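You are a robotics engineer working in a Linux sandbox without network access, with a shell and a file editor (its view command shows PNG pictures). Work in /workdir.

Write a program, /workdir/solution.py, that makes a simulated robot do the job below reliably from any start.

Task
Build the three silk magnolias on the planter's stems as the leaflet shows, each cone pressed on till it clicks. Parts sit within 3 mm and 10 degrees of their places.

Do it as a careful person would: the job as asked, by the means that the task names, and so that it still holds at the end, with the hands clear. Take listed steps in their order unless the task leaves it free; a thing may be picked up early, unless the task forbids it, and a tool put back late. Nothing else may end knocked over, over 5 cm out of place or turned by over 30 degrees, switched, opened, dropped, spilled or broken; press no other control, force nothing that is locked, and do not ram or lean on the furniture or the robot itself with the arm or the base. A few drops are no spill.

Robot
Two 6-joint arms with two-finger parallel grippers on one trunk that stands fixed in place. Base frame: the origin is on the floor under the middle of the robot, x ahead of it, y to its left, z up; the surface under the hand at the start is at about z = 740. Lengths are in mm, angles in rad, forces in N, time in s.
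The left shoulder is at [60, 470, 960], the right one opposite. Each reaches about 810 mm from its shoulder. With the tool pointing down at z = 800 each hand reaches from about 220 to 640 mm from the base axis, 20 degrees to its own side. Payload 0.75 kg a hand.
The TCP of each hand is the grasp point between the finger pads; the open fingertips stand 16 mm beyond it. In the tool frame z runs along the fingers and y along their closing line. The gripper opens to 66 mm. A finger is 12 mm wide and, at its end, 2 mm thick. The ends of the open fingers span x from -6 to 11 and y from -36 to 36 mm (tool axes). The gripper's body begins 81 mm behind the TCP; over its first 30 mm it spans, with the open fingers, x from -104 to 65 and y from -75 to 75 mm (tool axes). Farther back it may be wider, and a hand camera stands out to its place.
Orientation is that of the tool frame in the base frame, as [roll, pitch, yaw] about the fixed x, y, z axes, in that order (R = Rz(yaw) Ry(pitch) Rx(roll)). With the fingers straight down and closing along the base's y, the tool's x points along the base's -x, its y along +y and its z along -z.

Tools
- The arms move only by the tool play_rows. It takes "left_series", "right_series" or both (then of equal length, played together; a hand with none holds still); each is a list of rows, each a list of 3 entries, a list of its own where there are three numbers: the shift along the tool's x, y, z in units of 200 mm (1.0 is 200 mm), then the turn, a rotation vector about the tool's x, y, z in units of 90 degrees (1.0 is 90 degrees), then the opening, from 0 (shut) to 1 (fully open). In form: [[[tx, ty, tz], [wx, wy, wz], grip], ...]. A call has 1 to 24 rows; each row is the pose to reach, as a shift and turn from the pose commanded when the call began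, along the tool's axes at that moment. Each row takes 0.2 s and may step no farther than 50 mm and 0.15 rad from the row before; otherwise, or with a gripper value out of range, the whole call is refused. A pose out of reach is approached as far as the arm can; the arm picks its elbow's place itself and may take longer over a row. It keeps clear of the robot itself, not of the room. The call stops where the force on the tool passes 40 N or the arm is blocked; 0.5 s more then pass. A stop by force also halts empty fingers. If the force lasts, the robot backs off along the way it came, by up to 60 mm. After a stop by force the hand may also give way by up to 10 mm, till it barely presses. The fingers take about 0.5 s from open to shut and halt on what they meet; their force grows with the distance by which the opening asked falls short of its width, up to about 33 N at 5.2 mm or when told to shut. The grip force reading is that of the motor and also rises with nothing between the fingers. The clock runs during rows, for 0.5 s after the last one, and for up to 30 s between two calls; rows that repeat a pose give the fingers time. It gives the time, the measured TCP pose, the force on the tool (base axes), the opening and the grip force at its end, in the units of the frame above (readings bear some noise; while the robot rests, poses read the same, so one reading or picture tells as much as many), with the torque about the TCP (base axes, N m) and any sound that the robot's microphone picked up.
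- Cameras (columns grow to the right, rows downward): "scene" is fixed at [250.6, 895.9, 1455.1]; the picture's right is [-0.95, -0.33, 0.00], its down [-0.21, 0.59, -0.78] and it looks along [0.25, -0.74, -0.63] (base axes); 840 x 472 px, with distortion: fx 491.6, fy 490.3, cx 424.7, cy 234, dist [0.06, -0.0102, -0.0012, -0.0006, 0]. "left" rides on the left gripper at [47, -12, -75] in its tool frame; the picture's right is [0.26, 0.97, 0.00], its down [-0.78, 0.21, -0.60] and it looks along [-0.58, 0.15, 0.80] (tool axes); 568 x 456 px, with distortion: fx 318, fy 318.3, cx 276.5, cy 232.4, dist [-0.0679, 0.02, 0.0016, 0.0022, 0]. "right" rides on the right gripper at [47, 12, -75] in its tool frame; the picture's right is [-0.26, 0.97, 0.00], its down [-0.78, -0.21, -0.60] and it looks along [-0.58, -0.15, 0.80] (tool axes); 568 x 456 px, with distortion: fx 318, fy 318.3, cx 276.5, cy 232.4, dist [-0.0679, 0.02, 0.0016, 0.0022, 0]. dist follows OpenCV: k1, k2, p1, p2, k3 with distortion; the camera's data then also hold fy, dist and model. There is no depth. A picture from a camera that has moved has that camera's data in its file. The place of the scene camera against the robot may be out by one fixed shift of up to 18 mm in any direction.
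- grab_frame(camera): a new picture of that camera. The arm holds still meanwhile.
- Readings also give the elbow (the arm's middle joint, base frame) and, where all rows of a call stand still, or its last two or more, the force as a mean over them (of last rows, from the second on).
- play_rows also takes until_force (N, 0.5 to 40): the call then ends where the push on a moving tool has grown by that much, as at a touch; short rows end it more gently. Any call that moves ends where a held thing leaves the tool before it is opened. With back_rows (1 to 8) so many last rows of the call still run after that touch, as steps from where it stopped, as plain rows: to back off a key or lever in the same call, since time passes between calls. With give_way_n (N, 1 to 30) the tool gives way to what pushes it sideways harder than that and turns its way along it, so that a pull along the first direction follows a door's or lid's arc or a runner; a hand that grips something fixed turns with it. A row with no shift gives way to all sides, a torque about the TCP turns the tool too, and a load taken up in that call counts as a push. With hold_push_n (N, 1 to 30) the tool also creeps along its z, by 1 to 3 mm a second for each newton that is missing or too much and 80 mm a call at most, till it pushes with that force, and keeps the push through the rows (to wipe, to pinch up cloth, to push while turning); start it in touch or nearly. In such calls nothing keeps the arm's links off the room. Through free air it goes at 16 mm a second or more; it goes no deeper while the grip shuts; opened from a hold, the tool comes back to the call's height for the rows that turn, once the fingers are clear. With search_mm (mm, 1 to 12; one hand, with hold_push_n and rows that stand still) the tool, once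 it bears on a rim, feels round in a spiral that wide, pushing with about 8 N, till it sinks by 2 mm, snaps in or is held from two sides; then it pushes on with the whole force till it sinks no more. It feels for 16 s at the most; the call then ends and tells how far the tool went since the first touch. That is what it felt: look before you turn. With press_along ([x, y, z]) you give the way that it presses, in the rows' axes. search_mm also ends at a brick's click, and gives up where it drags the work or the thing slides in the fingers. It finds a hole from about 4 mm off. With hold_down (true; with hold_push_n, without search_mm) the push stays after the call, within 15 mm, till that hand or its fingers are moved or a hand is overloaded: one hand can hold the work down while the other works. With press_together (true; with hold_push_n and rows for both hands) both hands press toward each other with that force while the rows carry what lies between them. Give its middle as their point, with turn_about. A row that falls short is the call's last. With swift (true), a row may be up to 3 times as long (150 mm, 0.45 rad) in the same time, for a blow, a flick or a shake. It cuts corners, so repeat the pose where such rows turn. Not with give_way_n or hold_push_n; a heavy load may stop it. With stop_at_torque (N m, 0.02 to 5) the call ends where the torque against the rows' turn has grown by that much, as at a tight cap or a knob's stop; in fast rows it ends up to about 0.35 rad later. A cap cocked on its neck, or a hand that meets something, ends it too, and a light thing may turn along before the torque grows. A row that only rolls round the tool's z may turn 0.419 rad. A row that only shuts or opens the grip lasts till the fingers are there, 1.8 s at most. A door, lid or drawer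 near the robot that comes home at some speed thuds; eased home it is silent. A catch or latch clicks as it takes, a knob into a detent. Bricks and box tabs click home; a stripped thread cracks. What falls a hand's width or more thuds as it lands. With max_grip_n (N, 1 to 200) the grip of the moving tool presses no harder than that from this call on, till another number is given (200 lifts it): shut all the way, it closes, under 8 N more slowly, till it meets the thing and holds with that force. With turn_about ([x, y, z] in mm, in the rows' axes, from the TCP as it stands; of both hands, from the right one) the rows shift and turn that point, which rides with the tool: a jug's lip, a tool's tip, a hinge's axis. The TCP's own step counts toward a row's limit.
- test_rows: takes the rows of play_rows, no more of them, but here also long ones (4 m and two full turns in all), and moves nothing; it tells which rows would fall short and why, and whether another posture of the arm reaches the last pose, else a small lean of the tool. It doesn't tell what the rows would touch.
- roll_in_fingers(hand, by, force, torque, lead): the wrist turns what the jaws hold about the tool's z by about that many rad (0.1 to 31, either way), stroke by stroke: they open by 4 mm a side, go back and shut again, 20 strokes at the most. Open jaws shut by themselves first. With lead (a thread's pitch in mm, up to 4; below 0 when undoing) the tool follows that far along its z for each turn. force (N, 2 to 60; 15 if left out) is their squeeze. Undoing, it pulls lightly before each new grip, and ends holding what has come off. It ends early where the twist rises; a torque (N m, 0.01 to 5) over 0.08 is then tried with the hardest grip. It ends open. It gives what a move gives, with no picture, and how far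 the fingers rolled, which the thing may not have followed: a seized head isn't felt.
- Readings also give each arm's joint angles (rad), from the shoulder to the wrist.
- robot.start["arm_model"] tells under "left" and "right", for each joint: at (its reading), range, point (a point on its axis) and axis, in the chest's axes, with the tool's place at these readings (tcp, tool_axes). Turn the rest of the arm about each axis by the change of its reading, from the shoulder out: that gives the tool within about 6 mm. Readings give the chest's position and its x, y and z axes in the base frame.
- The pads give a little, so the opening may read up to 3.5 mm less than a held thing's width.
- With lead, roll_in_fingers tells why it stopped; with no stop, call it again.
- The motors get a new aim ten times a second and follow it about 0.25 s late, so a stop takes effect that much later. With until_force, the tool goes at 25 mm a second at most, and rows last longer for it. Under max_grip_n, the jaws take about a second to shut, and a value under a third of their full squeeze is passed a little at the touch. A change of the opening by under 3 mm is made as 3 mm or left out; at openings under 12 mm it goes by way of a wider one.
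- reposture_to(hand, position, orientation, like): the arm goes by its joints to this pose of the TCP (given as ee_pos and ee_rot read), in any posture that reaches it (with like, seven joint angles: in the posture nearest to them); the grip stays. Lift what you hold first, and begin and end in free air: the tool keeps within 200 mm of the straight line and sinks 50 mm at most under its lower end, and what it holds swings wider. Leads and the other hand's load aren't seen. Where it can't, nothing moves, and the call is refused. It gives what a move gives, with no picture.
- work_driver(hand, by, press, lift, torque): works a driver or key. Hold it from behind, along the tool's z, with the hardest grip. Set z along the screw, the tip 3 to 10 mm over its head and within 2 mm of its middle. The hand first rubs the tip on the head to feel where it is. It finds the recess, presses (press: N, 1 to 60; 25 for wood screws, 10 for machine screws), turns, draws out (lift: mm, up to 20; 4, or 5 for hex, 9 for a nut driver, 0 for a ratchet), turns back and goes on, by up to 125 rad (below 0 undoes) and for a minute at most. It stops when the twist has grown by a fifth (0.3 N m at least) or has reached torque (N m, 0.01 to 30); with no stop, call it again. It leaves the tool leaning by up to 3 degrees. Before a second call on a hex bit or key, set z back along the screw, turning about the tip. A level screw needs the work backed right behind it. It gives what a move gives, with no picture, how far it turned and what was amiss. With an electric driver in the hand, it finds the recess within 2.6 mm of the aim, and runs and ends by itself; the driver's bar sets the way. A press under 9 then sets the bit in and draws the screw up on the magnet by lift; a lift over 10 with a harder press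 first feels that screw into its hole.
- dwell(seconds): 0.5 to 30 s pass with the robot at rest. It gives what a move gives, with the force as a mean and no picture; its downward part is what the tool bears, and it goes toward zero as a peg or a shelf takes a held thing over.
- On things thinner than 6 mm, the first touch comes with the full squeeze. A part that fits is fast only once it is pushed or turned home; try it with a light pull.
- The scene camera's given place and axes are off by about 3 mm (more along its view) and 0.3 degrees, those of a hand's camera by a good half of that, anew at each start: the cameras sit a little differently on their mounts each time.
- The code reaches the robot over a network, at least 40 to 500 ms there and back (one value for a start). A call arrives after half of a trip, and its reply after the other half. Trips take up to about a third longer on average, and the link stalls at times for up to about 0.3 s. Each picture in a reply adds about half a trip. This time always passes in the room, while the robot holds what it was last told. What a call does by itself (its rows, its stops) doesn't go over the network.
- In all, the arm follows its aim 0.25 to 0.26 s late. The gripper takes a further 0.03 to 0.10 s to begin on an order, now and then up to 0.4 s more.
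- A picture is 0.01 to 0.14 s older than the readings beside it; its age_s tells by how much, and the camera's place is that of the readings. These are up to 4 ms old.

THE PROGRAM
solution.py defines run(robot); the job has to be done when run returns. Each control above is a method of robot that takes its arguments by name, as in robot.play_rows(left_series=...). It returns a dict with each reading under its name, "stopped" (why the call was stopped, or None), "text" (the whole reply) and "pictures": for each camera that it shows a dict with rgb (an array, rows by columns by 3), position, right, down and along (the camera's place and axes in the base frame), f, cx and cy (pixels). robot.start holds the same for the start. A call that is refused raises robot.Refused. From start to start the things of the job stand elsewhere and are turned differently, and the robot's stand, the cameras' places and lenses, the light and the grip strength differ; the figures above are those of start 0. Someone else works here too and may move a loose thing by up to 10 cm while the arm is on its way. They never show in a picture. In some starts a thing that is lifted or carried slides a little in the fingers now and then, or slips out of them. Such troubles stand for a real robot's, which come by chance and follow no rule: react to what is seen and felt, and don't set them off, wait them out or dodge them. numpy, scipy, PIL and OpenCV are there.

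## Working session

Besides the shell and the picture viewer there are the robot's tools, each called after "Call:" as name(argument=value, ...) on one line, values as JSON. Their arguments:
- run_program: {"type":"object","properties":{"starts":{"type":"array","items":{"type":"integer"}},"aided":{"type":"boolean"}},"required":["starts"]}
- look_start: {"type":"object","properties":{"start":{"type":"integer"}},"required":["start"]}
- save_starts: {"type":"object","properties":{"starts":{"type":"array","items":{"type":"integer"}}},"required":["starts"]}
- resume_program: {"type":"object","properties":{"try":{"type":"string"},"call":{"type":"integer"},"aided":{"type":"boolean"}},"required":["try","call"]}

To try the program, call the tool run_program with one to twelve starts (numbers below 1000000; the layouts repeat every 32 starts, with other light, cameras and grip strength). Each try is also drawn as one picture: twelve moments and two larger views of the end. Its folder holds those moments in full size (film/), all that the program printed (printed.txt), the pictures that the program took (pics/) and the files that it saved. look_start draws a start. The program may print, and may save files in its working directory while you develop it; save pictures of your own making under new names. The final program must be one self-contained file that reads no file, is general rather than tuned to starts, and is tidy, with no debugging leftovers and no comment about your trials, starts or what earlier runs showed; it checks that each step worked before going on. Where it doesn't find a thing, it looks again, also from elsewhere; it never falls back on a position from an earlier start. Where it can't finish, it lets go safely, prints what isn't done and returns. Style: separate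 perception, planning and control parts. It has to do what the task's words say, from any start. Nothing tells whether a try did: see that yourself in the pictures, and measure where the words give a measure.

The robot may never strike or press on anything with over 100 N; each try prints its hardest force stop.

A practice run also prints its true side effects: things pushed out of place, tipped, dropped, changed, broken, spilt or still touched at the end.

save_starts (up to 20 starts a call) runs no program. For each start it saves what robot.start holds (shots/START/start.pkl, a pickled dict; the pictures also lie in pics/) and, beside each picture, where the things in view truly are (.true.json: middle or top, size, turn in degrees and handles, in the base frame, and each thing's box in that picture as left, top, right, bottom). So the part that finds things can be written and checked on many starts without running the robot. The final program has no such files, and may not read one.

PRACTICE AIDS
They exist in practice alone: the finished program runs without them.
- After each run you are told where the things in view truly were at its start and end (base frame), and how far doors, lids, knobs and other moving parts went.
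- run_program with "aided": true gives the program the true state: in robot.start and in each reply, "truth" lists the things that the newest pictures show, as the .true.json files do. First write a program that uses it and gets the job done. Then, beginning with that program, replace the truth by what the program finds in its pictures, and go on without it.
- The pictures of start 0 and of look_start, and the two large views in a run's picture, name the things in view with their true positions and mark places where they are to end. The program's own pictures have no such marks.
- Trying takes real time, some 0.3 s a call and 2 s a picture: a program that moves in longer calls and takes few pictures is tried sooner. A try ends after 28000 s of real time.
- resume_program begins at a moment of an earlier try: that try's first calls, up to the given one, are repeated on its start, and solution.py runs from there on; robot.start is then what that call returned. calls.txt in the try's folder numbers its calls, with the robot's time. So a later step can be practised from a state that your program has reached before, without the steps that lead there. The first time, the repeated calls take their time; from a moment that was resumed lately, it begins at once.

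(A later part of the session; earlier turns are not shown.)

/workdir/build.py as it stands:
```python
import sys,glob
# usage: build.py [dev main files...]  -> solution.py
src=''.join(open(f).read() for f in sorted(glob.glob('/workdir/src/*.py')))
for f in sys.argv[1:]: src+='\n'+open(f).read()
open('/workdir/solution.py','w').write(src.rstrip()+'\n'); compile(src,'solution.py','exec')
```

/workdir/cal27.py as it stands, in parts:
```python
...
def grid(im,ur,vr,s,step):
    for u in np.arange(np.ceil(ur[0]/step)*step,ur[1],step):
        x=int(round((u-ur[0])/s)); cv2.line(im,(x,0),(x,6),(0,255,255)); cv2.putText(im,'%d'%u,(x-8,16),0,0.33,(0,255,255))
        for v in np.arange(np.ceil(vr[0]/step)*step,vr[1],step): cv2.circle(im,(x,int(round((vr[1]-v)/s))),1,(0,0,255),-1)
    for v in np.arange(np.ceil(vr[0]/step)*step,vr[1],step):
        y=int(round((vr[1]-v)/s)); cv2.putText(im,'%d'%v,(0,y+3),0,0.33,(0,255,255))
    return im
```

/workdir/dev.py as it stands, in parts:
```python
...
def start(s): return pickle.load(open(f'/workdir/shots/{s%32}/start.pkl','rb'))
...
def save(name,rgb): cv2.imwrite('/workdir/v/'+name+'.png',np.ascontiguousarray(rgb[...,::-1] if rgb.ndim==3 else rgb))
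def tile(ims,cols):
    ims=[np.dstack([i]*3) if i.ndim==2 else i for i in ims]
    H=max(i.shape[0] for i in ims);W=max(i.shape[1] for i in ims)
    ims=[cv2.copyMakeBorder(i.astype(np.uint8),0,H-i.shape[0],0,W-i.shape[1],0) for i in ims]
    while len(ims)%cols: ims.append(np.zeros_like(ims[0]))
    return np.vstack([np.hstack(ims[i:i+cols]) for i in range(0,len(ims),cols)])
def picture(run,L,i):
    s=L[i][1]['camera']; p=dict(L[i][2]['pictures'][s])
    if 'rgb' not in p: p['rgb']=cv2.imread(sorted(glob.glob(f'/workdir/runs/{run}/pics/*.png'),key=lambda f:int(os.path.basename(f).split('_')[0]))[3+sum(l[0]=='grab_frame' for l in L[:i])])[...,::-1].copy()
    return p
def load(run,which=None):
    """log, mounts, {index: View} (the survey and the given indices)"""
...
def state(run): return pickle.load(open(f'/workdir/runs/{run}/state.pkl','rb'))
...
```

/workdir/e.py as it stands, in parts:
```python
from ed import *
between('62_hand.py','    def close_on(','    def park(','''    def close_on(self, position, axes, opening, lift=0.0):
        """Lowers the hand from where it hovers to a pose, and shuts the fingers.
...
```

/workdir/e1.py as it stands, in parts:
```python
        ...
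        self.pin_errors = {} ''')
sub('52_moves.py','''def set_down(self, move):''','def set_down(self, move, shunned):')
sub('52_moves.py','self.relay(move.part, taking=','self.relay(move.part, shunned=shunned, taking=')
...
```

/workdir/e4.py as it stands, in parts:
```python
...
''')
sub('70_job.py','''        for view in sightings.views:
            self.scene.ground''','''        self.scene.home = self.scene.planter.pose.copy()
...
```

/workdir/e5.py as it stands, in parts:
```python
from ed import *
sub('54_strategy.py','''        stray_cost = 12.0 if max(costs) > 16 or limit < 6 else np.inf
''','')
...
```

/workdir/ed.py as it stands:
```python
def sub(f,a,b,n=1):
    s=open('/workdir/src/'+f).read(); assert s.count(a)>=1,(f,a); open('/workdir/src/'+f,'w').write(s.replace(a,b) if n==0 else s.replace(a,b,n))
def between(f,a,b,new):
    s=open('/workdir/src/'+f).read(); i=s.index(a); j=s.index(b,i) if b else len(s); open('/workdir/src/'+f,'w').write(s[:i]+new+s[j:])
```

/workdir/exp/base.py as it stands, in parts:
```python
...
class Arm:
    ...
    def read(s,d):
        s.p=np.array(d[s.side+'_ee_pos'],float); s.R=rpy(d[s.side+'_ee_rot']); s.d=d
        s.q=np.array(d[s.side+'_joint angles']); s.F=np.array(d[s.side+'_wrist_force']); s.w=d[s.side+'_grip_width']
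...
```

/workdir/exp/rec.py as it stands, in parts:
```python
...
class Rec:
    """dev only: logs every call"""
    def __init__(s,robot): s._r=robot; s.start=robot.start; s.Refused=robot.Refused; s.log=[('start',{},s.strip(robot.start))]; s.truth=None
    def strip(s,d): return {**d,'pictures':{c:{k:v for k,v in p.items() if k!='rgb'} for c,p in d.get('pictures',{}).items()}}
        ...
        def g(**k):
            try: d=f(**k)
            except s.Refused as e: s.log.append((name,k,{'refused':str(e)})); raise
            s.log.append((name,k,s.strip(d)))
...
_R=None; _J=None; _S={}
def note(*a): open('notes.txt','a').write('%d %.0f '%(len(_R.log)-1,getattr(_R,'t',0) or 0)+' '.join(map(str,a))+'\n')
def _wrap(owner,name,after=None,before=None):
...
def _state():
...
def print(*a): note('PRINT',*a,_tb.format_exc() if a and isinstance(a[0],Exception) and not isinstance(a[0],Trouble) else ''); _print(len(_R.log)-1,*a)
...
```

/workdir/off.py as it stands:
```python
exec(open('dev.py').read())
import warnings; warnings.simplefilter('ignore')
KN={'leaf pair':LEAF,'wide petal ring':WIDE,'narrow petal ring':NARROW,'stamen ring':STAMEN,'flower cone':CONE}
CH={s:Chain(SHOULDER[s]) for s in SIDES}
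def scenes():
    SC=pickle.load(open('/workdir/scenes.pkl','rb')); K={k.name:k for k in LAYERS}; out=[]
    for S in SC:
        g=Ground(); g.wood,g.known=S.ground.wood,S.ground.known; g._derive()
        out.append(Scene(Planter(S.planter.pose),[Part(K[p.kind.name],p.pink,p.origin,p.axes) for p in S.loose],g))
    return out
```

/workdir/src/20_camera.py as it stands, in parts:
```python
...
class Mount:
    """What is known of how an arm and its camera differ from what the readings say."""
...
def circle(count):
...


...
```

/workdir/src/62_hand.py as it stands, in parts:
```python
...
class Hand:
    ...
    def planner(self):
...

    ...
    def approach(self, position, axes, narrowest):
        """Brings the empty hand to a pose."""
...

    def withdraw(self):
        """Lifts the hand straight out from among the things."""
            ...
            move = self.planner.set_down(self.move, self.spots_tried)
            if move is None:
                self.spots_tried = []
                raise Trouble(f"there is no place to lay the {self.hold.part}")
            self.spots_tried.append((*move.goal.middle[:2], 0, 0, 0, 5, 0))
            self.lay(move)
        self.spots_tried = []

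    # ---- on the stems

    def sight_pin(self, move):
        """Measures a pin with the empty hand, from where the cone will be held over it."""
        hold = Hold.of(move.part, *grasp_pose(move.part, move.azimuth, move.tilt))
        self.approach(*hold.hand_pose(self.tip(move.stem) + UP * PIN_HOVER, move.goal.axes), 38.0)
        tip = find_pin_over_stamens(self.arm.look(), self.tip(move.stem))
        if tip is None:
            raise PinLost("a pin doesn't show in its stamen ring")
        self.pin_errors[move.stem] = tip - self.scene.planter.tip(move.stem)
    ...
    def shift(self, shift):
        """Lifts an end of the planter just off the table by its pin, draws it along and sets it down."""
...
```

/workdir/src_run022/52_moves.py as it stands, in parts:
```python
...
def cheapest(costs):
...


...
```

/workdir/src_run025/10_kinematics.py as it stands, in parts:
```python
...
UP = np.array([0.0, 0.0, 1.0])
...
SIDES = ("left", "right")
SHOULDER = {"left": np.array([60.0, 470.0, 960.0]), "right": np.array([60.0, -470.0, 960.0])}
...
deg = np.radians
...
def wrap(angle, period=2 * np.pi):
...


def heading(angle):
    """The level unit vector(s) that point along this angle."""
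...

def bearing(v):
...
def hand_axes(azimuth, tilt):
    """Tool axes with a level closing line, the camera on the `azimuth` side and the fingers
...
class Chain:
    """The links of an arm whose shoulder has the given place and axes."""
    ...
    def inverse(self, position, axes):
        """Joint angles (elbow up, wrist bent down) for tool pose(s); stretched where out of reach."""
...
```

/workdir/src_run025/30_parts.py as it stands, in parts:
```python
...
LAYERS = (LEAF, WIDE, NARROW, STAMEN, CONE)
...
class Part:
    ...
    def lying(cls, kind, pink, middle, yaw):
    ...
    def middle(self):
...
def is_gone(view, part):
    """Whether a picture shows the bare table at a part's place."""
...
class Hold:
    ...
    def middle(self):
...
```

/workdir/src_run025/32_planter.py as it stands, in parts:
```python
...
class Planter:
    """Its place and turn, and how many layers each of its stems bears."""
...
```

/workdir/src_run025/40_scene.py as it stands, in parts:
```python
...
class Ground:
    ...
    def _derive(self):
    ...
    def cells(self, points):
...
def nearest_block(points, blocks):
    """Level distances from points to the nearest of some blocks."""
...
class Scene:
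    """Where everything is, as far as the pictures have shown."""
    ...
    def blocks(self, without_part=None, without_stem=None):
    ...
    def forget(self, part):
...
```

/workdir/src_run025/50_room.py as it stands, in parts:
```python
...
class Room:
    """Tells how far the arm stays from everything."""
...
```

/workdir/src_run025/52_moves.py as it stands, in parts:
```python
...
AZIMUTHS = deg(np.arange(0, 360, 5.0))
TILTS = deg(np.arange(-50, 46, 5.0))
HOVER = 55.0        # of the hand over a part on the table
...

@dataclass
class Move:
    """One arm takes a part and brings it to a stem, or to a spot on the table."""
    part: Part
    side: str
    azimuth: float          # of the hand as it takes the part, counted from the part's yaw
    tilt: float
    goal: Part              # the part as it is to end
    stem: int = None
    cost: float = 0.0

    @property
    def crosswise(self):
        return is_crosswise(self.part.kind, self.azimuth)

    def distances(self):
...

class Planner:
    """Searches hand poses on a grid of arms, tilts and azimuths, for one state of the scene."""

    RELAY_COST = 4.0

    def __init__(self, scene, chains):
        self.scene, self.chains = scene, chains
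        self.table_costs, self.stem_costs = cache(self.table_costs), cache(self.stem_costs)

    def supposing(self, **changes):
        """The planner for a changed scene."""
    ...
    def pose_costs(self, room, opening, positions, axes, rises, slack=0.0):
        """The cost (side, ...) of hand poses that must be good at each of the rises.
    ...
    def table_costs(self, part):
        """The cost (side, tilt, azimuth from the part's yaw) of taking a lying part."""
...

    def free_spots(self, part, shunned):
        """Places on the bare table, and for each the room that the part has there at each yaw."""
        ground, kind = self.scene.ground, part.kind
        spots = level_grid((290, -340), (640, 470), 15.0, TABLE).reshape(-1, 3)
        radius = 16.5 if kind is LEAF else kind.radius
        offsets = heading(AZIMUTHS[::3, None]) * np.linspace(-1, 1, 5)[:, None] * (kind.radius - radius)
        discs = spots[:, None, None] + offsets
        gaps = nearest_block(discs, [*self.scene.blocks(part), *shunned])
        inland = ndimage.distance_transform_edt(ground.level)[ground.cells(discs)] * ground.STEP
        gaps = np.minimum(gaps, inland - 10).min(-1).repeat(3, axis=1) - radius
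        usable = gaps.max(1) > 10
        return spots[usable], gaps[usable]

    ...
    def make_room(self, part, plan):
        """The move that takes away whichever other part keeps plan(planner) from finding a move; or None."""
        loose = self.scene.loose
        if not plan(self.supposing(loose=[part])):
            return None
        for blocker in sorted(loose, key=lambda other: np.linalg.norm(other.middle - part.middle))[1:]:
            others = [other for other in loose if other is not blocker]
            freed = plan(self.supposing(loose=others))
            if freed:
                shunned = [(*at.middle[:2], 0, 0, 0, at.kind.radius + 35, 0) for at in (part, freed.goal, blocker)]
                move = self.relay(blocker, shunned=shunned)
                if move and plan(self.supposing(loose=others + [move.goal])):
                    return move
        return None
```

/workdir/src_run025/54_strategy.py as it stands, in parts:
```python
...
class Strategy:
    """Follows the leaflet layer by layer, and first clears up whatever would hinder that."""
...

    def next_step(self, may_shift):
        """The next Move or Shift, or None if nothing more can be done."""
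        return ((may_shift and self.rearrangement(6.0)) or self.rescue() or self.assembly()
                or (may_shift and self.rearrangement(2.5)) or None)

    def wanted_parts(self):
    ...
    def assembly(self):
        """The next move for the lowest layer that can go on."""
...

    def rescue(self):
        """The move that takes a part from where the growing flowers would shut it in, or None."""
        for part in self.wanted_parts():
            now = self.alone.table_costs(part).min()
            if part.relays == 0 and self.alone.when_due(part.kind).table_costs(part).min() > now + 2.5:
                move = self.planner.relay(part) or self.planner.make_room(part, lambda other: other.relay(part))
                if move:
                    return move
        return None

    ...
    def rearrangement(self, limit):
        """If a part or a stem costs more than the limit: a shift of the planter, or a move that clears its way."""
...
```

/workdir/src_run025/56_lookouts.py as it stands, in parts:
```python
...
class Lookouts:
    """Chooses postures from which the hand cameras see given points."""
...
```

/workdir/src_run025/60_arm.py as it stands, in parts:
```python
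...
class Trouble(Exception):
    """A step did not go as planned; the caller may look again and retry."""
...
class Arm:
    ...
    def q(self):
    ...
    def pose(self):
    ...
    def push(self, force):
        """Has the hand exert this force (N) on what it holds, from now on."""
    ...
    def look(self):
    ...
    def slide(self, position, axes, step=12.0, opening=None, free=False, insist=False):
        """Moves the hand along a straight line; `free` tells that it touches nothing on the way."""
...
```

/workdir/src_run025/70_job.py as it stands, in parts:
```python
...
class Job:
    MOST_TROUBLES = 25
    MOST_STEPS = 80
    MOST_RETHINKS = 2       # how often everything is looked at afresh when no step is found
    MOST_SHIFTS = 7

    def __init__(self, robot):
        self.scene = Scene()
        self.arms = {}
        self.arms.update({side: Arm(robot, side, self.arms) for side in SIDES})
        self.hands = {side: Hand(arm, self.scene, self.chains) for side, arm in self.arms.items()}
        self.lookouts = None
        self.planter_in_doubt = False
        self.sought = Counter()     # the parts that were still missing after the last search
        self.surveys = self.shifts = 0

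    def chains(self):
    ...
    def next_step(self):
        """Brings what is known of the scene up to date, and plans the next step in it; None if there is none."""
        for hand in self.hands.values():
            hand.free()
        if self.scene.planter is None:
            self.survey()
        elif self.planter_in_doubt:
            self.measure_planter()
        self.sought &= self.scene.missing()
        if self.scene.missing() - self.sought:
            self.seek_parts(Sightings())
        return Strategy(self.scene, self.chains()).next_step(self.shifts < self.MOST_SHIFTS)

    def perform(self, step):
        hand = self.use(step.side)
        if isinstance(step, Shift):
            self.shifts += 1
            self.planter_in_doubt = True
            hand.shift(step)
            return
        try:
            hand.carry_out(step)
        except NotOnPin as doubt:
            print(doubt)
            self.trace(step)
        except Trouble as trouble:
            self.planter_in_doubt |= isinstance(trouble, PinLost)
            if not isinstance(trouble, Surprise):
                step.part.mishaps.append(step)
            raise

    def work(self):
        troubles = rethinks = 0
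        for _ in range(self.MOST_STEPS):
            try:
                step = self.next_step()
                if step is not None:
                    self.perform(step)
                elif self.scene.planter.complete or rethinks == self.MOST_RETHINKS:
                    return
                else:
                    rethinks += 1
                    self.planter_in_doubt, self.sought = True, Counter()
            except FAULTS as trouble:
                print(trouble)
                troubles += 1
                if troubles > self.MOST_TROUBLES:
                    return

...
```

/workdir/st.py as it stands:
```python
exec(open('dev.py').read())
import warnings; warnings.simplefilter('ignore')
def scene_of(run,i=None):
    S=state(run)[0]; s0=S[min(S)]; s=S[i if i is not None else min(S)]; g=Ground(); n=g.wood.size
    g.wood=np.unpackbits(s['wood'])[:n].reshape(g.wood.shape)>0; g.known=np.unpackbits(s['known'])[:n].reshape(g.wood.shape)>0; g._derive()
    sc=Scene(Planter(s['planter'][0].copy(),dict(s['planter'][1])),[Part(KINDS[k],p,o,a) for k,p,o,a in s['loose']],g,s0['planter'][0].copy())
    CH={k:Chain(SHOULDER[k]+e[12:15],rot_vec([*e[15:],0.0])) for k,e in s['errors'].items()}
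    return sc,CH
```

```bash
cd /workdir && export OMP_NUM_THREADS=1 OPENBLAS_NUM_THREADS=1 && rm -rf src_run032 && cp -r src src_run032 && sed -n 378,400p src/30_parts.py && python3 - <<'E'
exec(open('st.py').read())
for run,i in (('031_start79',158),('032_start102',378)):
    S=state(run)[0]; i=min(k for k in S if k>=i-1)
    sc,CH=scene_of(run,i)
    for p in sc.loose:
        d=p.middle-SHOULDER['right']
        if min(np.linalg.norm((p.middle-SHOULDER[k])[:2]) for k in SIDES)>720: print(run,i,p,p.middle,np.linalg.norm(d[:2]),np.degrees(wrap(p.yaw-bearing(d),np.pi)))
P=Planner(Scene(None,[],sc.ground),{k:Chain(SHOULDER[k]) for k in SIDES})
for kind in LAYERS:
    out=[]
    for yaw in (0,45,90):
        for D in range(700,760,2):
            p=Part.lying(kind,False,SHOULDER['right']+heading(deg(30))*D,deg(30+yaw))
            if np.isinf(P.table_costs(p).min()): break
        out.append(D-2)
    print(kind.name,out)
L=pickle.load(open('runs/031_start79/log.pkl','rb'))
save('a',tile([picture('031_start79',L,i)['rgb'] for i in (142,151,154,157)],2))
E
```

```text
RIMS = {
    LEAF: ([(0, 59, 5), (14, 52.5, 6), (22.9, 41.7, 6.7), (25.6, 31, 4.7), (26, 18, 3)],) * 2,
    WIDE: ([(0, 55.7, 21.5), (14, 53.6, 19), (28, 47.3, 15)],
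           [(0, 52.7, 23), (14, 51, 20.5), (28, 45.7, 17), (38, 36.6, 12), (43, 26, 8)]),
    NARROW: ([(0, 40.8, 29.5), (14, 39.1, 26), (28, 34.4, 18.5)],
             [(0, 38.4, 31.3), (14, 37, 28.3), (28, 33, 22), (40, 28.2, 15), (47, 21.5, 8.7)]),
}


@cache
def rim_points(kind):
    """Pairs (2, n, 3) of close points along the rims of a part's lobes."""
    pairs = []
    for lobe in range(kind.lobes):
        half = np.array(RIMS[kind][lobe % 2], float)
        knots = np.r_[half[:0:-1] * [-1, 1, 1], half]
        along = np.linspace(0, len(knots) - 1, 24 * len(knots) // kind.lobes) + [[0.0], [0.02]]
        angle, radius, height = np.moveaxis(CubicSpline(np.arange(len(knots)), knots)(along), -1, 0)[..., None]
        pairs.append(heading(deg(angle[..., 0] + 360 * lobe / kind.lobes)) * radius + UP * height)
    return np.concatenate(pairs, 1)


def match_rims(view, part, yaws):
031_start79 158 leaf pair [ 729.58 -135.48  746.  ] 748.4887064595191 -15.546633008648508
032_start102 377 pink narrow petal ring [ 811.19 -291.38  746.  ] 772.1339055587908 -29.375920704050934
leaf pair [732, 732, 732]
wide petal ring [732, 732, 732]
narrow petal ring [734, 734, 734]
stamen ring [732, 732, 732]
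cone [732, 732, 732]
```

View /workdir/v/a.png

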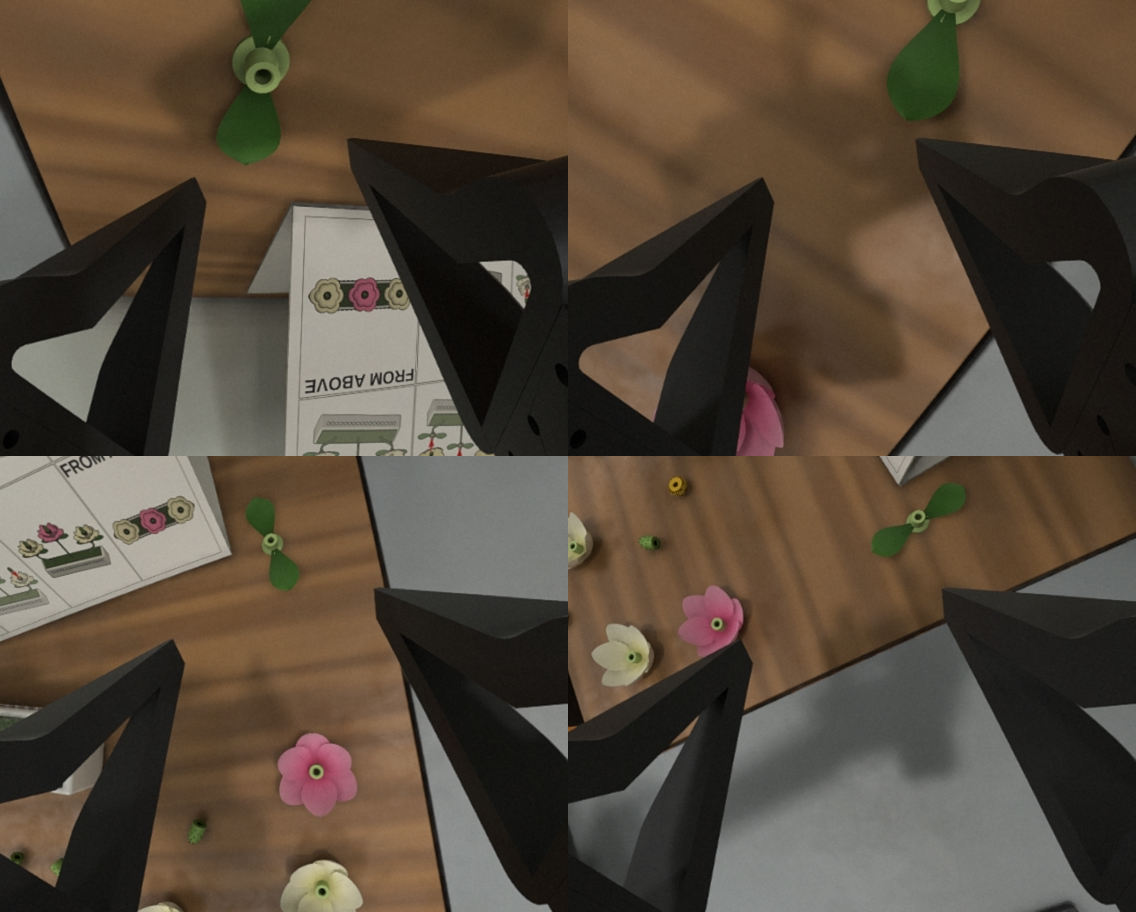

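```bash
cd /workdir && export OMP_NUM_THREADS=1 OPENBLAS_NUM_THREADS=1 && cat ed.py && python3 - <<'E'
exec(open('ed.py').read())
sub('52_moves.py','''class Planner:
''','''@dataclass
class Pull:
    """One arm sets its shut fingertips on a leaf or petal of a part, and draws the part along the table."""
    part: Part
    side: str
    position: np.ndarray    # the tool's, as the fingertips touch
    axes: np.ndarray
    way: np.ndarray

    TIP = np.array([4.0, 0.0, 16.0])
    LENGTH = 55.0


class Planner:
''')
sub('52_moves.py','''    def free_spots(self, part, shunned):
        """Places on the bare table, and for each the room that the part has there at each yaw."""
        ground, kind = self.scene.ground, part.kind
''','''    def table_gaps(self, points, part, shunned=()):
        """How far points lie from the edge of the bare table, and from all that is on it but a part."""
        ground = self.scene.ground
        inland = ndimage.distance_transform_edt(ground.level)[ground.cells(points)] * ground.STEP
        return np.minimum(nearest_block(points, [*self.scene.blocks(part), *shunned]), inland - 10)

    def pull(self, part):
        """The way to draw a part with leaves or petals toward a shoulder, or None."""
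        kind, room = part.kind, Room(self.scene, part)
        shares, sways, lobes = (grid.ravel() for grid in np.meshgrid(
            (0.55, 0.7, 0.83), deg([-13, 0, 13]), np.arange(kind.lobes) * 2 * np.pi / kind.lobes))
        spots = (part.origin + heading(part.yaw + lobes + sways) * kind.radius * shares[:, None]
                 + UP * kind.brim * shares[:, None] ** 2)
        axes = hand_axes(*np.meshgrid(AZIMUTHS, TILTS[:5])).reshape(-1, 3, 3)
        positions = spots[:, None] - axes @ Pull.TIP
        costs = self.pose_costs(room, 0.0, positions, np.array([axes] * len(spots)), (0.0, HOVER), 0.5)
        costs += (8 * shares + 10 * shares ** 2 * abs(sways))[:, None]
        best = side, _, pose = cheapest(costs)
        if np.isinf(costs[best]):
            return None
        ways, position, axes = circle(24) * Pull.LENGTH, positions[best[1:]], axes[pose]
        ends = self.pose_costs(room, 0.0, position + ways, np.array([axes] * len(ways)), (0.0, HOVER))[side]
        gaps = self.table_gaps(part.middle + ways, part) - kind.radius
        ends += np.linalg.norm(part.middle + ways - SHOULDER[SIDES[side]], axis=1) / 10 + np.exp(-gaps / 15)
        return Pull(part, SIDES[side], position, axes, ways[np.argmin(ends)]) if np.isfinite(ends.min()) else None

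    def free_spots(self, part, shunned):
        """Places on the bare table, and for each the room that the part has there at each yaw."""
        kind = part.kind
''')
sub('52_moves.py','''        discs = spots[:, None, None] + offsets
        gaps = nearest_block(discs, [*self.scene.blocks(part), *shunned])
        inland = ndimage.distance_transform_edt(ground.level)[ground.cells(discs)] * ground.STEP
        gaps = np.minimum(gaps, inland - 10).min(-1).repeat(3, axis=1) - radius
''','''        gaps = self.table_gaps(spots[:, None, None] + offsets, part, shunned).min(-1).repeat(3, axis=1) - radius
''')
E
python3 - <<'E'
exec(open('/workdir/st.py').read())
for run,i in (('031_start79',158),('032_start102',377)):
    sc,CH=scene_of(run,i)
    for p in sc.loose:
        if min(np.linalg.norm((p.middle-SHOULDER[k])[:2]) for k in SIDES)>720:
            t=time.time(); u=Planner(sc,CH).pull(p); print(run,p,p.middle,time.time()-t)
            if u: 
                tip=u.position+u.axes@u.TIP; print(u.side,tip,(tip-p.origin)@p.axes,u.way,np.degrees(np.arccos(-u.axes[2,2])),CH[u.side].inverse(u.position,u.axes),CH[u.side].inverse(u.position+u.way,u.axes))
E
```

```text
def sub(f,a,b,n=1):
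    s=open('/workdir/src/'+f).read(); assert s.count(a)>=1,(f,a); open('/workdir/src/'+f,'w').write(s.replace(a,b) if n==0 else s.replace(a,b,n))
def between(f,a,b,new):
    s=open('/workdir/src/'+f).read(); i=s.index(a); j=s.index(b,i) if b else len(s); open('/workdir/src/'+f,'w').write(s[:i]+new+s[j:])
031_start79 leaf pair [ 729.58 -135.48  746.  ] 0.03235483169555664
right [ 697.72 -141.67  741.51] [-32.45  -0.     1.51] [-47.63  27.5    0.  ] 45.0 [ 0.48  1.15  0.87 -0.09  0.34  0.12] [ 0.57  1.04  1.11 -0.41  0.23  0.49]
032_start102 pink narrow petal ring [ 811.19 -291.38  746.  ] 0.06154465675354004
right [ 777.21 -289.59  757.22] [-33.16  -7.66  17.22] [-27.5   47.63   0.  ] 50.0 [ 0.24  1.21  0.76  0.05  0.31 -0.06] [ 0.34  1.14  0.89 -0.23  0.25  0.27]
```

```bash
cd /workdir && export OMP_NUM_THREADS=1 OPENBLAS_NUM_THREADS=1 && python3 - <<'E'
exec(open('ed.py').read())
between('52_moves.py','@dataclass\nclass Pull:','class Planner:','''@dataclass
class Pull:
    """One arm sets its shut fingertips on a leaf or petal of a part, and draws the part along the table."""
    part: Part
    side: str
    start: tuple        # the tool's position and axes
    end: tuple

    TIP = np.array([4.0, 0.0, 16.0])
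    LENGTH = 55.0


''')
between('52_moves.py','    def pull(self, part):','    def free_spots','''    def pull(self, part):
        """The way to draw a part with leaves or petals toward a shoulder, or None."""
        kind, room = part.kind, Room(self.scene, part)

        def touches(points, azimuths, tilts):
            axes = hand_axes(azimuths + 0 * points[..., 0], tilts + 0 * points[..., 0])
            poses = points - axes @ Pull.TIP, axes
            return poses, self.pose_costs(room, 0.0, *poses, (0.0, HOVER), 0.5)

        lobes = part.yaw + np.arange(kind.lobes) * 2 * np.pi / kind.lobes
        shares, sways, lobes, azimuths, tilts = (grid.ravel() for grid in np.meshgrid(
            (0.55, 0.7, 0.83), deg([-13, 0, 13]), lobes, AZIMUTHS, TILTS[:4]))
        spots = part.origin + shares[:, None] * (heading(lobes + sways) * kind.radius + UP * kind.brim * shares[:, None])
        starts, costs = touches(spots, azimuths, tilts)
        side, k = best = cheapest(costs + 8 * shares + 10 * shares ** 2 * abs(sways))
        ways = circle(24) * Pull.LENGTH
        ends, end_costs = touches(spots[k] + ways, azimuths[k], tilts[k] + deg(15))
        end_costs = (end_costs[side] + np.linalg.norm(spots[k] + ways - SHOULDER[SIDES[side]], axis=1) / 5
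                     + np.exp((kind.radius - self.table_gaps(part.middle + ways, part)) / 15))
        way = np.argmin(end_costs)
        if np.isinf(costs[best] + end_costs[way]):
            return None
        return Pull(part, SIDES[side], (starts[0][k], starts[1][k]), (ends[0][way], ends[1][way]))

''')
sub('54_strategy.py','''    def next_step(self, may_shift):
        """The next Move or Shift, or None if nothing more can be done."""
        return ((may_shift and self.rearrangement(6.0)) or self.rescue() or self.assembly()
                or (may_shift and self.rearrangement(2.5)) or None)
''','''    def next_step(self, may_shift, may_pull):
        """The next Move, Pull or Shift, or None if nothing more can be done."""
        return ((may_pull and self.retrieval()) or (may_shift and self.rearrangement(6.0)) or self.rescue()
                or self.assembly() or (may_shift and self.rearrangement(2.5)) or None)
''')
sub('54_strategy.py','''    def rescue(self):
''','''    def retrieval(self):
        """The pull on a part that lies too far off to be taken, or a move that clears its way; or None."""
        bare = self.alone.supposing(planter=None)
        for part in self.wanted_parts():
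            if part.kind.lobes and np.isinf(bare.table_costs(part).min()):
                if step := self.planner.pull(part) or self.planner.make_room(part, lambda other: other.pull(part)):
                    return step
        return None

    def rescue(self):
''')
sub('52_moves.py','''                shunned = [(*at.middle[:2], 0, 0, 0, at.kind.radius + 35, 0) for at in (part, freed.goal, blocker)]
''','''                places = (part, freed.goal, blocker)
                shunned = [(*at.middle[:2], 0, 0, 0, at.kind.radius + 35, 0) for at in places]
''')
sub('52_moves.py','''                places = (part, freed.goal, blocker)
                shunned = [(*at.middle[:2], 0, 0, 0, at.kind.radius + 35, 0) for at in places]
''','''                shunned = [(*at.middle[:2], 0, 0, 0, at.kind.radius + 35, 0) for at in (part, freed.goal, blocker)]
''')
sub('52_moves.py','''    end: tuple

''','''    end: tuple
    goal: Part          # the part as it should end

''')
sub('52_moves.py','''        return Pull(part, SIDES[side], (starts[0][k], starts[1][k]), (ends[0][way], ends[1][way]))
''','''        return Pull(part, SIDES[side], (starts[0][k], starts[1][k]), (ends[0][way], ends[1][way]),
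                    replace(part, origin=part.origin + ways[way]))
''')
sub('62_hand.py','''    # ---- on the stems
''','''    def pull(self, pull):
        """Draws a part closer, bearing lightly on it; where it then lies has to be found out."""
        arm, (position, axes) = self.arm, pull.start
        self.approach(position + UP * HOVER, axes, 20.0)
        self.scene.forget(pull.part)
        if is_gone(arm.look(), pull.part):
            raise Trouble(f"the {pull.part} isn't where it was")
        self.clear_height = arm.pose[0][2]
        arm.slide(position + UP * 20, axes, opening=0.0, free=True)
        arm.slide(position, axes, step=5)
        arm.push(-UP * 3)
        for _ in range(4):      # the part tips under the fingers till it bears on the table
            height = arm.pose[0][2]
            arm.slide(*arm.pose, insist=True)
            if arm.pose[0][2] > height - 1:
                break
        arm.slide(pull.end[0] + UP * (arm.pose[0][2] - position[2]), pull.end[1], step=4)
        arm.push(np.zeros(3))
        self.withdraw()

    # ---- on the stems
''')
sub('70_job.py','''    MOST_SHIFTS = 7
''','''    MOST_SHIFTS = 7
    MOST_PULLS = 6
''')
sub('70_job.py','self.surveys = self.shifts = 0','self.surveys = self.shifts = self.pulls = 0')
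sub('70_job.py','''        return Strategy(self.scene, self.chains()).next_step(self.shifts < self.MOST_SHIFTS)
''','''        strategy = Strategy(self.scene, self.chains())
        return strategy.next_step(self.shifts < self.MOST_SHIFTS, self.pulls < self.MOST_PULLS)
''')
sub('70_job.py','''            hand.shift(step)
            return
        try:
''','''            hand.shift(step)
        elif isinstance(step, Pull):
            self.pulls += 1
            hand.pull(step)
        else:
            self.bring(hand, step)

    def bring(self, hand, step):
        try:
''')
E
sed -n '/    def bring/,/    def work/p' src/70_job.py | sed 's/step/move/g' > /tmp/b.txt; python3 - <<'E'
exec(open('/workdir/ed.py').read())
t=open('/tmp/b.txt').read()
between('70_job.py','    def bring','    def work',t[:t.index('    def work')])
E
python3 - <<'E'
exec(open('/workdir/st.py').read())
for run,i in (('031_start79',158),('032_start102',377)):
    sc,CH=scene_of(run,i)
    t=time.time(); u=Strategy(sc,CH).retrieval(); print(run,time.time()-t)
    if u: 
        p=u.part; tip=u.start[0]+u.start[1]@u.TIP; print(u.side,tip,(tip-p.origin)@p.axes,u.goal.origin-p.origin,np.degrees(np.arccos(-u.start[1][2,2])),CH[u.side].inverse(*u.start),CH[u.side].inverse(*u.end))
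E
grep -n "next_step" *.py | head
```

```text
031_start79 0.17254018783569336
right [ 697.72 -141.67  741.51] [-32.45  -0.     1.51] [-47.63 -27.5    0.  ] 45.0 [ 0.48  1.15  0.87 -0.09  0.34  0.12] [ 0.48  1.04  0.99 -0.03  0.6   0.06]
032_start102 0.055982112884521484
right [ 777.21 -289.59  757.22] [-33.16  -7.66  17.22] [-55.   0.   0.] 50.0 [ 0.24  1.21  0.76  0.05  0.31 -0.06] [ 0.27  1.07  0.9  -0.    0.56  0.01]
e2.py:97:    def next_step(self):
e2.py:107:        return Strategy(self.scene, self.chains()).next_step(self.shifts < self.MOST_SHIFTS)
e2.py:131:                step = self.next_step()
plan_all.py:11:        m=Strategy(S,CH).next_step(n<7)
solution.py:1634:    def next_step(self, may_shift):
solution.py:2623:    def next_step(self):
solution.py:2634:        return Strategy(self.scene, self.chains()).next_step(self.shifts < self.MOST_SHIFTS)
solution.py:2658:                step = self.next_step()
```

```bash
cd /workdir && export OMP_NUM_THREADS=1 OPENBLAS_NUM_THREADS=1 && sed -i 's/next_step(n<7)/next_step(n<7,False)/' plan_all.py && cat > mkres.py <<'E'
# usage: mkres.py STEPS RUN:CALL ... -> exp/res.py (dev only: restores the job's state for resume_program)
exec(open('dev.py').read())
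import base64,zlib
D={}
for a in sys.argv[2:]:
    run,call=a.split(':'); call=int(call); L,M,V=load(run,[]); S=state(run)[0]; s=S[min(k for k in S if k>=call)]
    t=[d['t'] for n,k,d in L[:call+1] if 't' in d][-1]
    D[run]=dict(s=s,home=S[min(S)]['planter'][0],t=t,pairs={k:M[k].pairs[:25] for k in SIDES},cast={k:M[k].cast for k in SIDES},key=L[0][2]['pictures']['left']['f'])
def plain(x):
    if isinstance(x,np.ndarray): return ('A',x.tolist(),str(x.dtype))
    if isinstance(x,dict): return {k:plain(v) for k,v in x.items()}
    if isinstance(x,(list,tuple)): return [plain(v) for v in x]
    return x.item() if isinstance(x,np.generic) else x
open('exp/res.py','w').write('''import base64,zlib
def _arr(x):
    if isinstance(x,tuple): return np.array(x[1],x[2])
    if isinstance(x,dict): return {k:_arr(v) for k,v in x.items()}
    return [_arr(v) for v in x] if isinstance(x,list) else x
_D=_arr(_pickle.loads(zlib.decompress(base64.b64decode(%r))))
Job.MOST_STEPS=%d
def _restore(j):
    d=min(_D.values(),key=lambda d:abs(d['key']-_R.start['pictures']['left']['f']) if 'left' in _R.start['pictures'] else abs(d['t']-_R.start['t'])); s=d['s']; g=j.scene.ground; n=g.wood.size
    for k,a in j.arms.items():
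        a.mount.pairs=[tuple(p) for p in d['pairs'][k]]; a.mount.errors=s['errors'][k]; a.mount.cast=d['cast'][k]
    g.wood=np.unpackbits(s['wood'])[:n].reshape(g.wood.shape)>0; g.known=np.unpackbits(s['known'])[:n].reshape(g.wood.shape)>0; g._derive(); g.unseen*=0.05
    K={k.name:k for k in LAYERS}
    j.scene.planter=Planter(s['planter'][0].copy(),dict(s['planter'][1])); j.scene.loose=[Part(K[k],p,o,a) for k,p,o,a in s['loose']]; j.scene.home=d['home']
    j.lookouts=Lookouts({k:a.look() for k,a in j.arms.items()})
Job.survey=_restore
_mi=Mount.__init__
def _minit(m,side,start):
    if side not in start['pictures']: start={**start,'pictures':_R._r.grab_frame(camera=side)['pictures']}; _R.start['pictures'].update(start['pictures'])
    _mi(m,side,start)
Mount.__init__=_minit
'''%(base64.b64encode(zlib.compress(pickle.dumps(plain(D),2))),int(sys.argv[1])))
E
cat >> exp/rec.py <<'E'
_wrap(Hand,'pull',None,lambda h,u:(_state(),note('PULL',u.part,u.part.middle[:2],'%.0f'%np.degrees(u.part.yaw),u.side,'tip',(u.start[0]+u.start[1]@u.TIP-u.part.origin)@u.part.axes,'way',u.goal.origin-u.part.origin)))
E
cat > exp/pl.py <<'E'
def _tipnote(r,a,*k,**kw):
    if _P[0]: note('   tip',np.round(a.pose[0]+a.pose[1]@Pull.TIP,1),a.reply[a.side+'_wrist_force'],'q',a.q[1:3]); _R.grab_frame(camera=a.side)
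_P=[0]
_wrap(Arm,'slide',_tipnote); _wrap(Arm,'push',_tipnote)
_wrap(Hand,'pull',lambda r,h,u:_P.__setitem__(0,0),lambda h,u:_P.__setitem__(0,1))
E
python3 mkres.py 3 031_start79:156 032_start102:376 && python3 build.py exp/rec.py exp/res.py exp/pl.py && sed -n 154,160p runs/031_start79/calls.txt | cut -c1-150; sed -n 374,379p runs/032_start102/calls.txt | cut -c1-150
```

```text
154 271.9 s grab_frame
155 279.2 s play_rows
156 280.9 s play_rows
157 281.0 s grab_frame
158 292.4 s play_rows
159 295.9 s play_rows
160 296.0 s grab_frame
374 682.7 s grab_frame
375 690.4 s play_rows
376 691.4 s play_rows
377 691.5 s grab_frame
378 703.6 s play_rows
379 703.7 s grab_frame
```

Call:
resume_program(try="031_start79", call=156, aided=true)

```text
start 79: the program crashed; ended at 288 s after 6 calls; force stops 0; side effects: none; picture: runs/033_start79/film.png
truly, at the start (base frame, mm): stem planter middle [568.0, 239.0, 847.0], turned -104.0 degrees; leaf pair middle [559.0, 418.0, 746.0], turned 0.0 degrees; wide petal ring middle [341.0, 537.0, 751.0], turned 86.0 degrees; narrow petal ring middle [359.0, -128.0, 756.0], turned -28.0 degrees; stamen ring middle [354.0, 212.0, 745.0], turned -82.0 degrees; leaf pair middle [603.0, -9.0, 746.0], turned -22.0 degrees; wide petal ring middle [374.0, 383.0, 751.0], turned 112.0 degrees; narrow petal ring middle [480.0, -142.0, 756.0], turned -3.0 degrees; stamen ring middle [491.0, 50.0, 745.0], turned -80.0 degrees; leaf pair middle [635.0, -142.0, 746.0], turned 8.0 degrees; wide petal ring middle [626.0, 524.0, 751.0], turned -106.0 degrees; narrow petal ring middle [325.0, 53.0, 756.0], turned 92.0 degrees; stamen ring middle [266.0, -25.0, 745.0], turned -64.0 degrees; flower cone middle [455.0, 192.0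, 748.0], turned 87.0 degrees; flower cone middle [398.0, 183.0, 748.0], turned -141.0 degrees; flower cone middle [429.0, 0.0, 748.0], turned 146.0 degrees
truly, at the end (base frame, mm): stem planter middle [568.0, 239.0, 847.0], turned -104.0 degrees; leaf pair middle [539.0, 119.0, 861.0], turned 78.0 degrees; wide petal ring middle [341.0, 537.0, 751.0], turned 86.0 degrees; narrow petal ring middle [359.0, -128.0, 756.0], turned -28.0 degrees; stamen ring middle [354.0, 212.0, 745.0], turned -82.0 degrees; leaf pair middle [599.0, 360.0, 861.0], turned 76.0 degrees; wide petal ring middle [374.0, 383.0, 751.0], turned 112.0 degrees; narrow petal ring middle [480.0, -142.0, 756.0], turned -3.0 degrees; stamen ring middle [491.0, 50.0, 745.0], turned -80.0 degrees; leaf pair middle [730.0, -137.0, 746.0], turned 10.0 degrees; wide petal ring middle [626.0, 524.0, 751.0], turned -106.0 degrees; narrow petal ring middle [325.0, 53.0, 756.0], turned 92.0 degrees; stamen ring middle [266.0, -25.0, 745.0], turned -64.0 degrees; flower cone middle [410.0, 259.0, 747.0], turned -141.0 degrees; flower cone middle [398.0, 183.0, 748.0], turned -141.0 degrees; flower cone middle [429.0, 0.0, 748.0], turned 146.0 degrees
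4 Not done: stem 1 still lacks: wide petal ring, narrow petal ring, stamen ring, cone
4 Not done: stem 3 still lacks: wide petal ring, narrow petal ring, stamen ring, cone
4 Not done: stem 2 still lacks: leaf pair, pink wide petal ring, pink narrow petal ring, stamen ring, cone
Traceback (most recent call last):
  File "solution.py", line 2842, in run
    try: _run(_R); note('END')
         ~~~~^^^^
  File "solution.py", line 2774, in run
    job.work()
    ~~~~~~~~^^
  File "solution.py", line 2738, in work
    self.perform(step)
    ~~~~~~~~~~~~^^^^^^
  File "solution.py", line 2716, in perform
    hand.pull(step)
    ~~~~~~~~~^^^^^^
  File "solution.py", line 2802, in w
    r=f(*a,**k)
  File "solution.py", line 2801, in w
    if before: before(*a,**k)
               ~~~~~~^^^^^^^^
  File "solution.py", line 2845, in <lambda>
    _wrap(Hand,'pull',None,lambda h,u:(_state(),note('PULL',u.part,u.part.middle[:2],'%.0f'%np.degrees(u.part.yaw),u.side,'tip',(u.start[0]+u.start[1]@u.TIP-u.part.origin)@u.part.axes,'way',u.goal.origin-u.part.origin)))
                                                ~~~~^^^^^^^^^^^^^^^^^^^^^^^^^^^^^^^^^^^^^^^^^^^^^^^^^^^^^^^^^^^^^^^^^^^^^^^^^^^^^^^^^^^^^^^^^^^^^^^^^^^^^^^^^^^^^^^^^^^^^^^^^^^^^^^^^^^^^^^^^^^^^^^^^^^^^^^^^^^^^^^^^^^^^^
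  File "solution.py", line 2797, in note
    def note(*a): open('notes.txt','a').write('%d %.0f '%(len(_R.log)-1,getattr(_R,'t',0) or 0)+' '.join(map(str,a))+'\n')
                                              ~~~~~~~~~~^~~~~~~~~~~~~~~~~~~~~~~~~~~~~~~~~~~~~~~
TypeError: must be real number, not function
```

Call:
resume_program(try="032_start102", call=376, aided=true)

```text
start 102: the program crashed; ended at 697 s after 6 calls; force stops 0; side effects: none; picture: runs/034_start102/film.png
truly, at the start (base frame, mm): stem planter middle [523.0, 117.0, 847.0], turned 91.0 degrees; leaf pair middle [629.0, 257.0, 746.0], turned 119.0 degrees; wide petal ring middle [388.0, 446.0, 751.0], turned 89.0 degrees; narrow petal ring middle [378.0, -180.0, 756.0], turned 22.0 degrees; stamen ring middle [446.0, -12.0, 745.0], turned -35.0 degrees; leaf pair middle [521.0, -124.0, 746.0], turned 100.0 degrees; wide petal ring middle [362.0, 296.0, 751.0], turned -9.0 degrees; narrow petal ring middle [726.0, -260.0, 756.0], turned -74.0 degrees; stamen ring middle [306.0, -10.0, 745.0], turned -28.0 degrees; leaf pair middle [626.0, -208.0, 746.0], turned -84.0 degrees; wide petal ring middle [546.0, 433.0, 751.0], turned -8.0 degrees; narrow petal ring middle [407.0, 159.0, 756.0], turned -156.0 degrees; stamen ring middle [430.0, 37.0, 745.0], turned 98.0 degrees; flower cone middle [385.0, -17.0, 748.0], turned 117.0 degrees; flower cone middle [619.0, 52.0, 748.0], turned -30.0 degrees; flower cone middle [447.0, -285.0, 748.0], turned -41.0 degrees
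truly, at the end (base frame, mm): stem planter middle [454.0, 104.0, 847.0], turned 94.0 degrees; leaf pair middle [446.0, 227.0, 861.0], turned 91.0 degrees; wide petal ring middle [446.0, 227.0, 878.0], turned -148.0 degrees; narrow petal ring middle [462.0, -21.0, 895.0], turned -88.0 degrees; stamen ring middle [349.0, -279.0, 745.0], turned 160.0 degrees; leaf pair middle [463.0, -19.0, 861.0], turned 91.0 degrees; wide petal ring middle [456.0, 103.0, 923.0], turned -27.0 degrees; narrow petal ring middle [810.0, -292.0, 756.0], turned -77.0 degrees; stamen ring middle [306.0, -10.0, 745.0], turned -28.0 degrees; leaf pair middle [455.0, 104.0, 906.0], turned -85.0 degrees; wide petal ring middle [462.0, -18.0, 878.0], turned 93.0 degrees; narrow petal ring middle [448.0, 227.0, 895.0], turned -27.0 degrees; stamen ring middle [333.0, -84.0, 745.0], turned 48.0 degrees; flower cone middle [528.0, -260.0, 747.0], turned 110.0 degrees; flower cone middle [558.0, 233.0, 747.0], turned 172.0 degrees; flower cone middle [447.0, -285.0, 748.0], turned -41.0 degrees
4 Not done: stem 1 still lacks: wide petal ring, narrow petal ring, stamen ring, cone
4 Not done: stem 3 still lacks: wide petal ring, narrow petal ring, stamen ring, cone
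4 Not done: stem 2 still lacks: leaf pair, pink wide petal ring, pink narrow petal ring, stamen ring, cone
Traceback (most recent call last):
  File "solution.py", line 2842, in run
    try: _run(_R); note('END')
         ~~~~^^^^
  File "solution.py", line 2774, in run
    job.work()
    ~~~~~~~~^^
  File "solution.py", line 2738, in work
    self.perform(step)
    ~~~~~~~~~~~~^^^^^^
  File "solution.py", line 2716, in perform
    hand.pull(step)
    ~~~~~~~~~^^^^^^
  File "solution.py", line 2802, in w
    r=f(*a,**k)
  File "solution.py", line 2801, in w
    if before: before(*a,**k)
               ~~~~~~^^^^^^^^
  File "solution.py", line 2845, in <lambda>
    _wrap(Hand,'pull',None,lambda h,u:(_state(),note('PULL',u.part,u.part.middle[:2],'%.0f'%np.degrees(u.part.yaw),u.side,'tip',(u.start[0]+u.start[1]@u.TIP-u.part.origin)@u.part.axes,'way',u.goal.origin-u.part.origin)))
                                                ~~~~^^^^^^^^^^^^^^^^^^^^^^^^^^^^^^^^^^^^^^^^^^^^^^^^^^^^^^^^^^^^^^^^^^^^^^^^^^^^^^^^^^^^^^^^^^^^^^^^^^^^^^^^^^^^^^^^^^^^^^^^^^^^^^^^^^^^^^^^^^^^^^^^^^^^^^^^^^^^^^^^^^^^^^
  File "solution.py", line 2797, in note
    def note(*a): open('notes.txt','a').write('%d %.0f '%(len(_R.log)-1,getattr(_R,'t',0) or 0)+' '.join(map(str,a))+'\n')
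                                              ~~~~~~~~~~^~~~~~~~~~~~~~~~~~~~~~~~~~~~~~~~~~~~~~~
TypeError: must be real number, not function
```

```bash
cd /workdir && export OMP_NUM_THREADS=1 OPENBLAS_NUM_THREADS=1 && sed -i "s/s.truth=None$/s.truth=None; s.t=0/" exp/rec.py && python3 - <<'E'
s=open('/workdir/mkres.py').read()
s=s.replace("abs(d['key']-_R.start['pictures']['left']['f']) if 'left' in _R.start['pictures'] else abs(d['t']-_R.start['t'])","abs(d['t']-_R.start['t'])")
open('/workdir/mkres.py','w').write(s)
E
python3 mkres.py 3 031_start79:156 032_start102:376 && python3 build.py exp/rec.py exp/res.py exp/pl.py; grep -n "s.t=0" solution.py | cut -c1-50
```

```text
2782:    def __init__(s,robot): s._r=robot; s.star
```

Call:
resume_program(try="031_start79", call=156, aided=true)

```text
start 79: the program ran to its end; ended at 364 s after 36 calls; force stops 0; side effects: none; picture: runs/035_start79/film.png
truly, at the start (base frame, mm): stem planter middle [568.0, 239.0, 847.0], turned -104.0 degrees; leaf pair middle [559.0, 418.0, 746.0], turned 0.0 degrees; wide petal ring middle [341.0, 537.0, 751.0], turned 86.0 degrees; narrow petal ring middle [359.0, -128.0, 756.0], turned -28.0 degrees; stamen ring middle [354.0, 212.0, 745.0], turned -82.0 degrees; leaf pair middle [603.0, -9.0, 746.0], turned -22.0 degrees; wide petal ring middle [374.0, 383.0, 751.0], turned 112.0 degrees; narrow petal ring middle [480.0, -142.0, 756.0], turned -3.0 degrees; stamen ring middle [491.0, 50.0, 745.0], turned -80.0 degrees; leaf pair middle [635.0, -142.0, 746.0], turned 8.0 degrees; wide petal ring middle [626.0, 524.0, 751.0], turned -106.0 degrees; narrow petal ring middle [325.0, 53.0, 756.0], turned 92.0 degrees; stamen ring middle [266.0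, -25.0, 745.0], turned -64.0 degrees; flower cone middle [455.0, 192.0, 748.0], turned 87.0 degrees; flower cone middle [398.0, 183.0, 748.0], turned -141.0 degrees; flower cone middle [429.0, 0.0, 748.0], turned 146.0 degrees
truly, at the end (base frame, mm): stem planter middle [568.0, 239.0, 847.0], turned -104.0 degrees; leaf pair middle [539.0, 119.0, 861.0], turned 78.0 degrees; wide petal ring middle [341.0, 537.0, 751.0], turned 86.0 degrees; narrow petal ring middle [359.0, -128.0, 756.0], turned -28.0 degrees; stamen ring middle [354.0, 212.0, 745.0], turned -82.0 degrees; leaf pair middle [599.0, 360.0, 861.0], turned 76.0 degrees; wide petal ring middle [374.0, 383.0, 751.0], turned 112.0 degrees; narrow petal ring middle [480.0, -142.0, 756.0], turned -3.0 degrees; stamen ring middle [491.0, 50.0, 745.0], turned -80.0 degrees; leaf pair middle [718.0, -148.0, 746.0], turned 3.0 degrees; wide petal ring middle [626.0, 524.0, 751.0], turned -106.0 degrees; narrow petal ring middle [325.0, 53.0, 756.0], turned 92.0 degrees; stamen ring middle [266.0, -25.0, 745.0], turned -64.0 degrees; flower cone middle [410.0, 259.0, 747.0], turned -141.0 degrees; flower cone middle [398.0, 183.0, 748.0], turned -141.0 degrees; flower cone middle [429.0, 0.0, 748.0], turned 146.0 degrees
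26 the leaf pair isn't where it was
33 the leaf pair isn't where it was
34 Not done: stem 1 still lacks: wide petal ring, narrow petal ring, stamen ring, cone
34 Not done: stem 3 still lacks: wide petal ring, narrow petal ring, stamen ring, cone
34 Not done: stem 2 still lacks: leaf pair, pink wide petal ring, pink narrow petal ring, stamen ring, cone
```

Call:
resume_program(try="032_start102", call=376, aided=true)

```text
start 102: the program ran to its end; ended at 783 s after 64 calls; force stops 0; side effects: none; picture: runs/036_start102/film.png
truly, at the start (base frame, mm): stem planter middle [523.0, 117.0, 847.0], turned 91.0 degrees; leaf pair middle [629.0, 257.0, 746.0], turned 119.0 degrees; wide petal ring middle [388.0, 446.0, 751.0], turned 89.0 degrees; narrow petal ring middle [378.0, -180.0, 756.0], turned 22.0 degrees; stamen ring middle [446.0, -12.0, 745.0], turned -35.0 degrees; leaf pair middle [521.0, -124.0, 746.0], turned 100.0 degrees; wide petal ring middle [362.0, 296.0, 751.0], turned -9.0 degrees; narrow petal ring middle [726.0, -260.0, 756.0], turned -74.0 degrees; stamen ring middle [306.0, -10.0, 745.0], turned -28.0 degrees; leaf pair middle [626.0, -208.0, 746.0], turned -84.0 degrees; wide petal ring middle [546.0, 433.0, 751.0], turned -8.0 degrees; narrow petal ring middle [407.0, 159.0, 756.0], turned -156.0 degrees; stamen ring middle [430.0, 37.0, 745.0], turned 98.0 degrees; flower cone middle [385.0, -17.0, 748.0], turned 117.0 degrees; flower cone middle [619.0, 52.0, 748.0], turned -30.0 degrees; flower cone middle [447.0, -285.0, 748.0], turned -41.0 degrees
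truly, at the end (base frame, mm): stem planter middle [454.0, 104.0, 847.0], turned 94.0 degrees; leaf pair middle [446.0, 227.0, 861.0], turned 91.0 degrees; wide petal ring middle [446.0, 227.0, 878.0], turned -148.0 degrees; narrow petal ring middle [462.0, -21.0, 895.0], turned -88.0 degrees; stamen ring middle [349.0, -279.0, 745.0], turned 160.0 degrees; leaf pair middle [463.0, -19.0, 861.0], turned 91.0 degrees; wide petal ring middle [456.0, 103.0, 923.0], turned -27.0 degrees; narrow petal ring middle [807.0, -295.0, 756.0], turned -105.0 degrees; stamen ring middle [306.0, -10.0, 745.0], turned -28.0 degrees; leaf pair middle [455.0, 104.0, 906.0], turned -85.0 degrees; wide petal ring middle [462.0, -18.0, 878.0], turned 93.0 degrees; narrow petal ring middle [448.0, 227.0, 895.0], turned -27.0 degrees; stamen ring middle [333.0, -84.0, 745.0], turned 48.0 degrees; flower cone middle [528.0, -260.0, 747.0], turned 110.0 degrees; flower cone middle [558.0, 233.0, 747.0], turned 172.0 degrees; flower cone middle [447.0, -285.0, 748.0], turned -41.0 degrees
62 Not done: stem 1 still lacks: stamen ring, cone
62 Not done: stem 3 still lacks: stamen ring, cone
62 Not done: stem 2 still lacks: pink narrow petal ring, stamen ring, cone
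```

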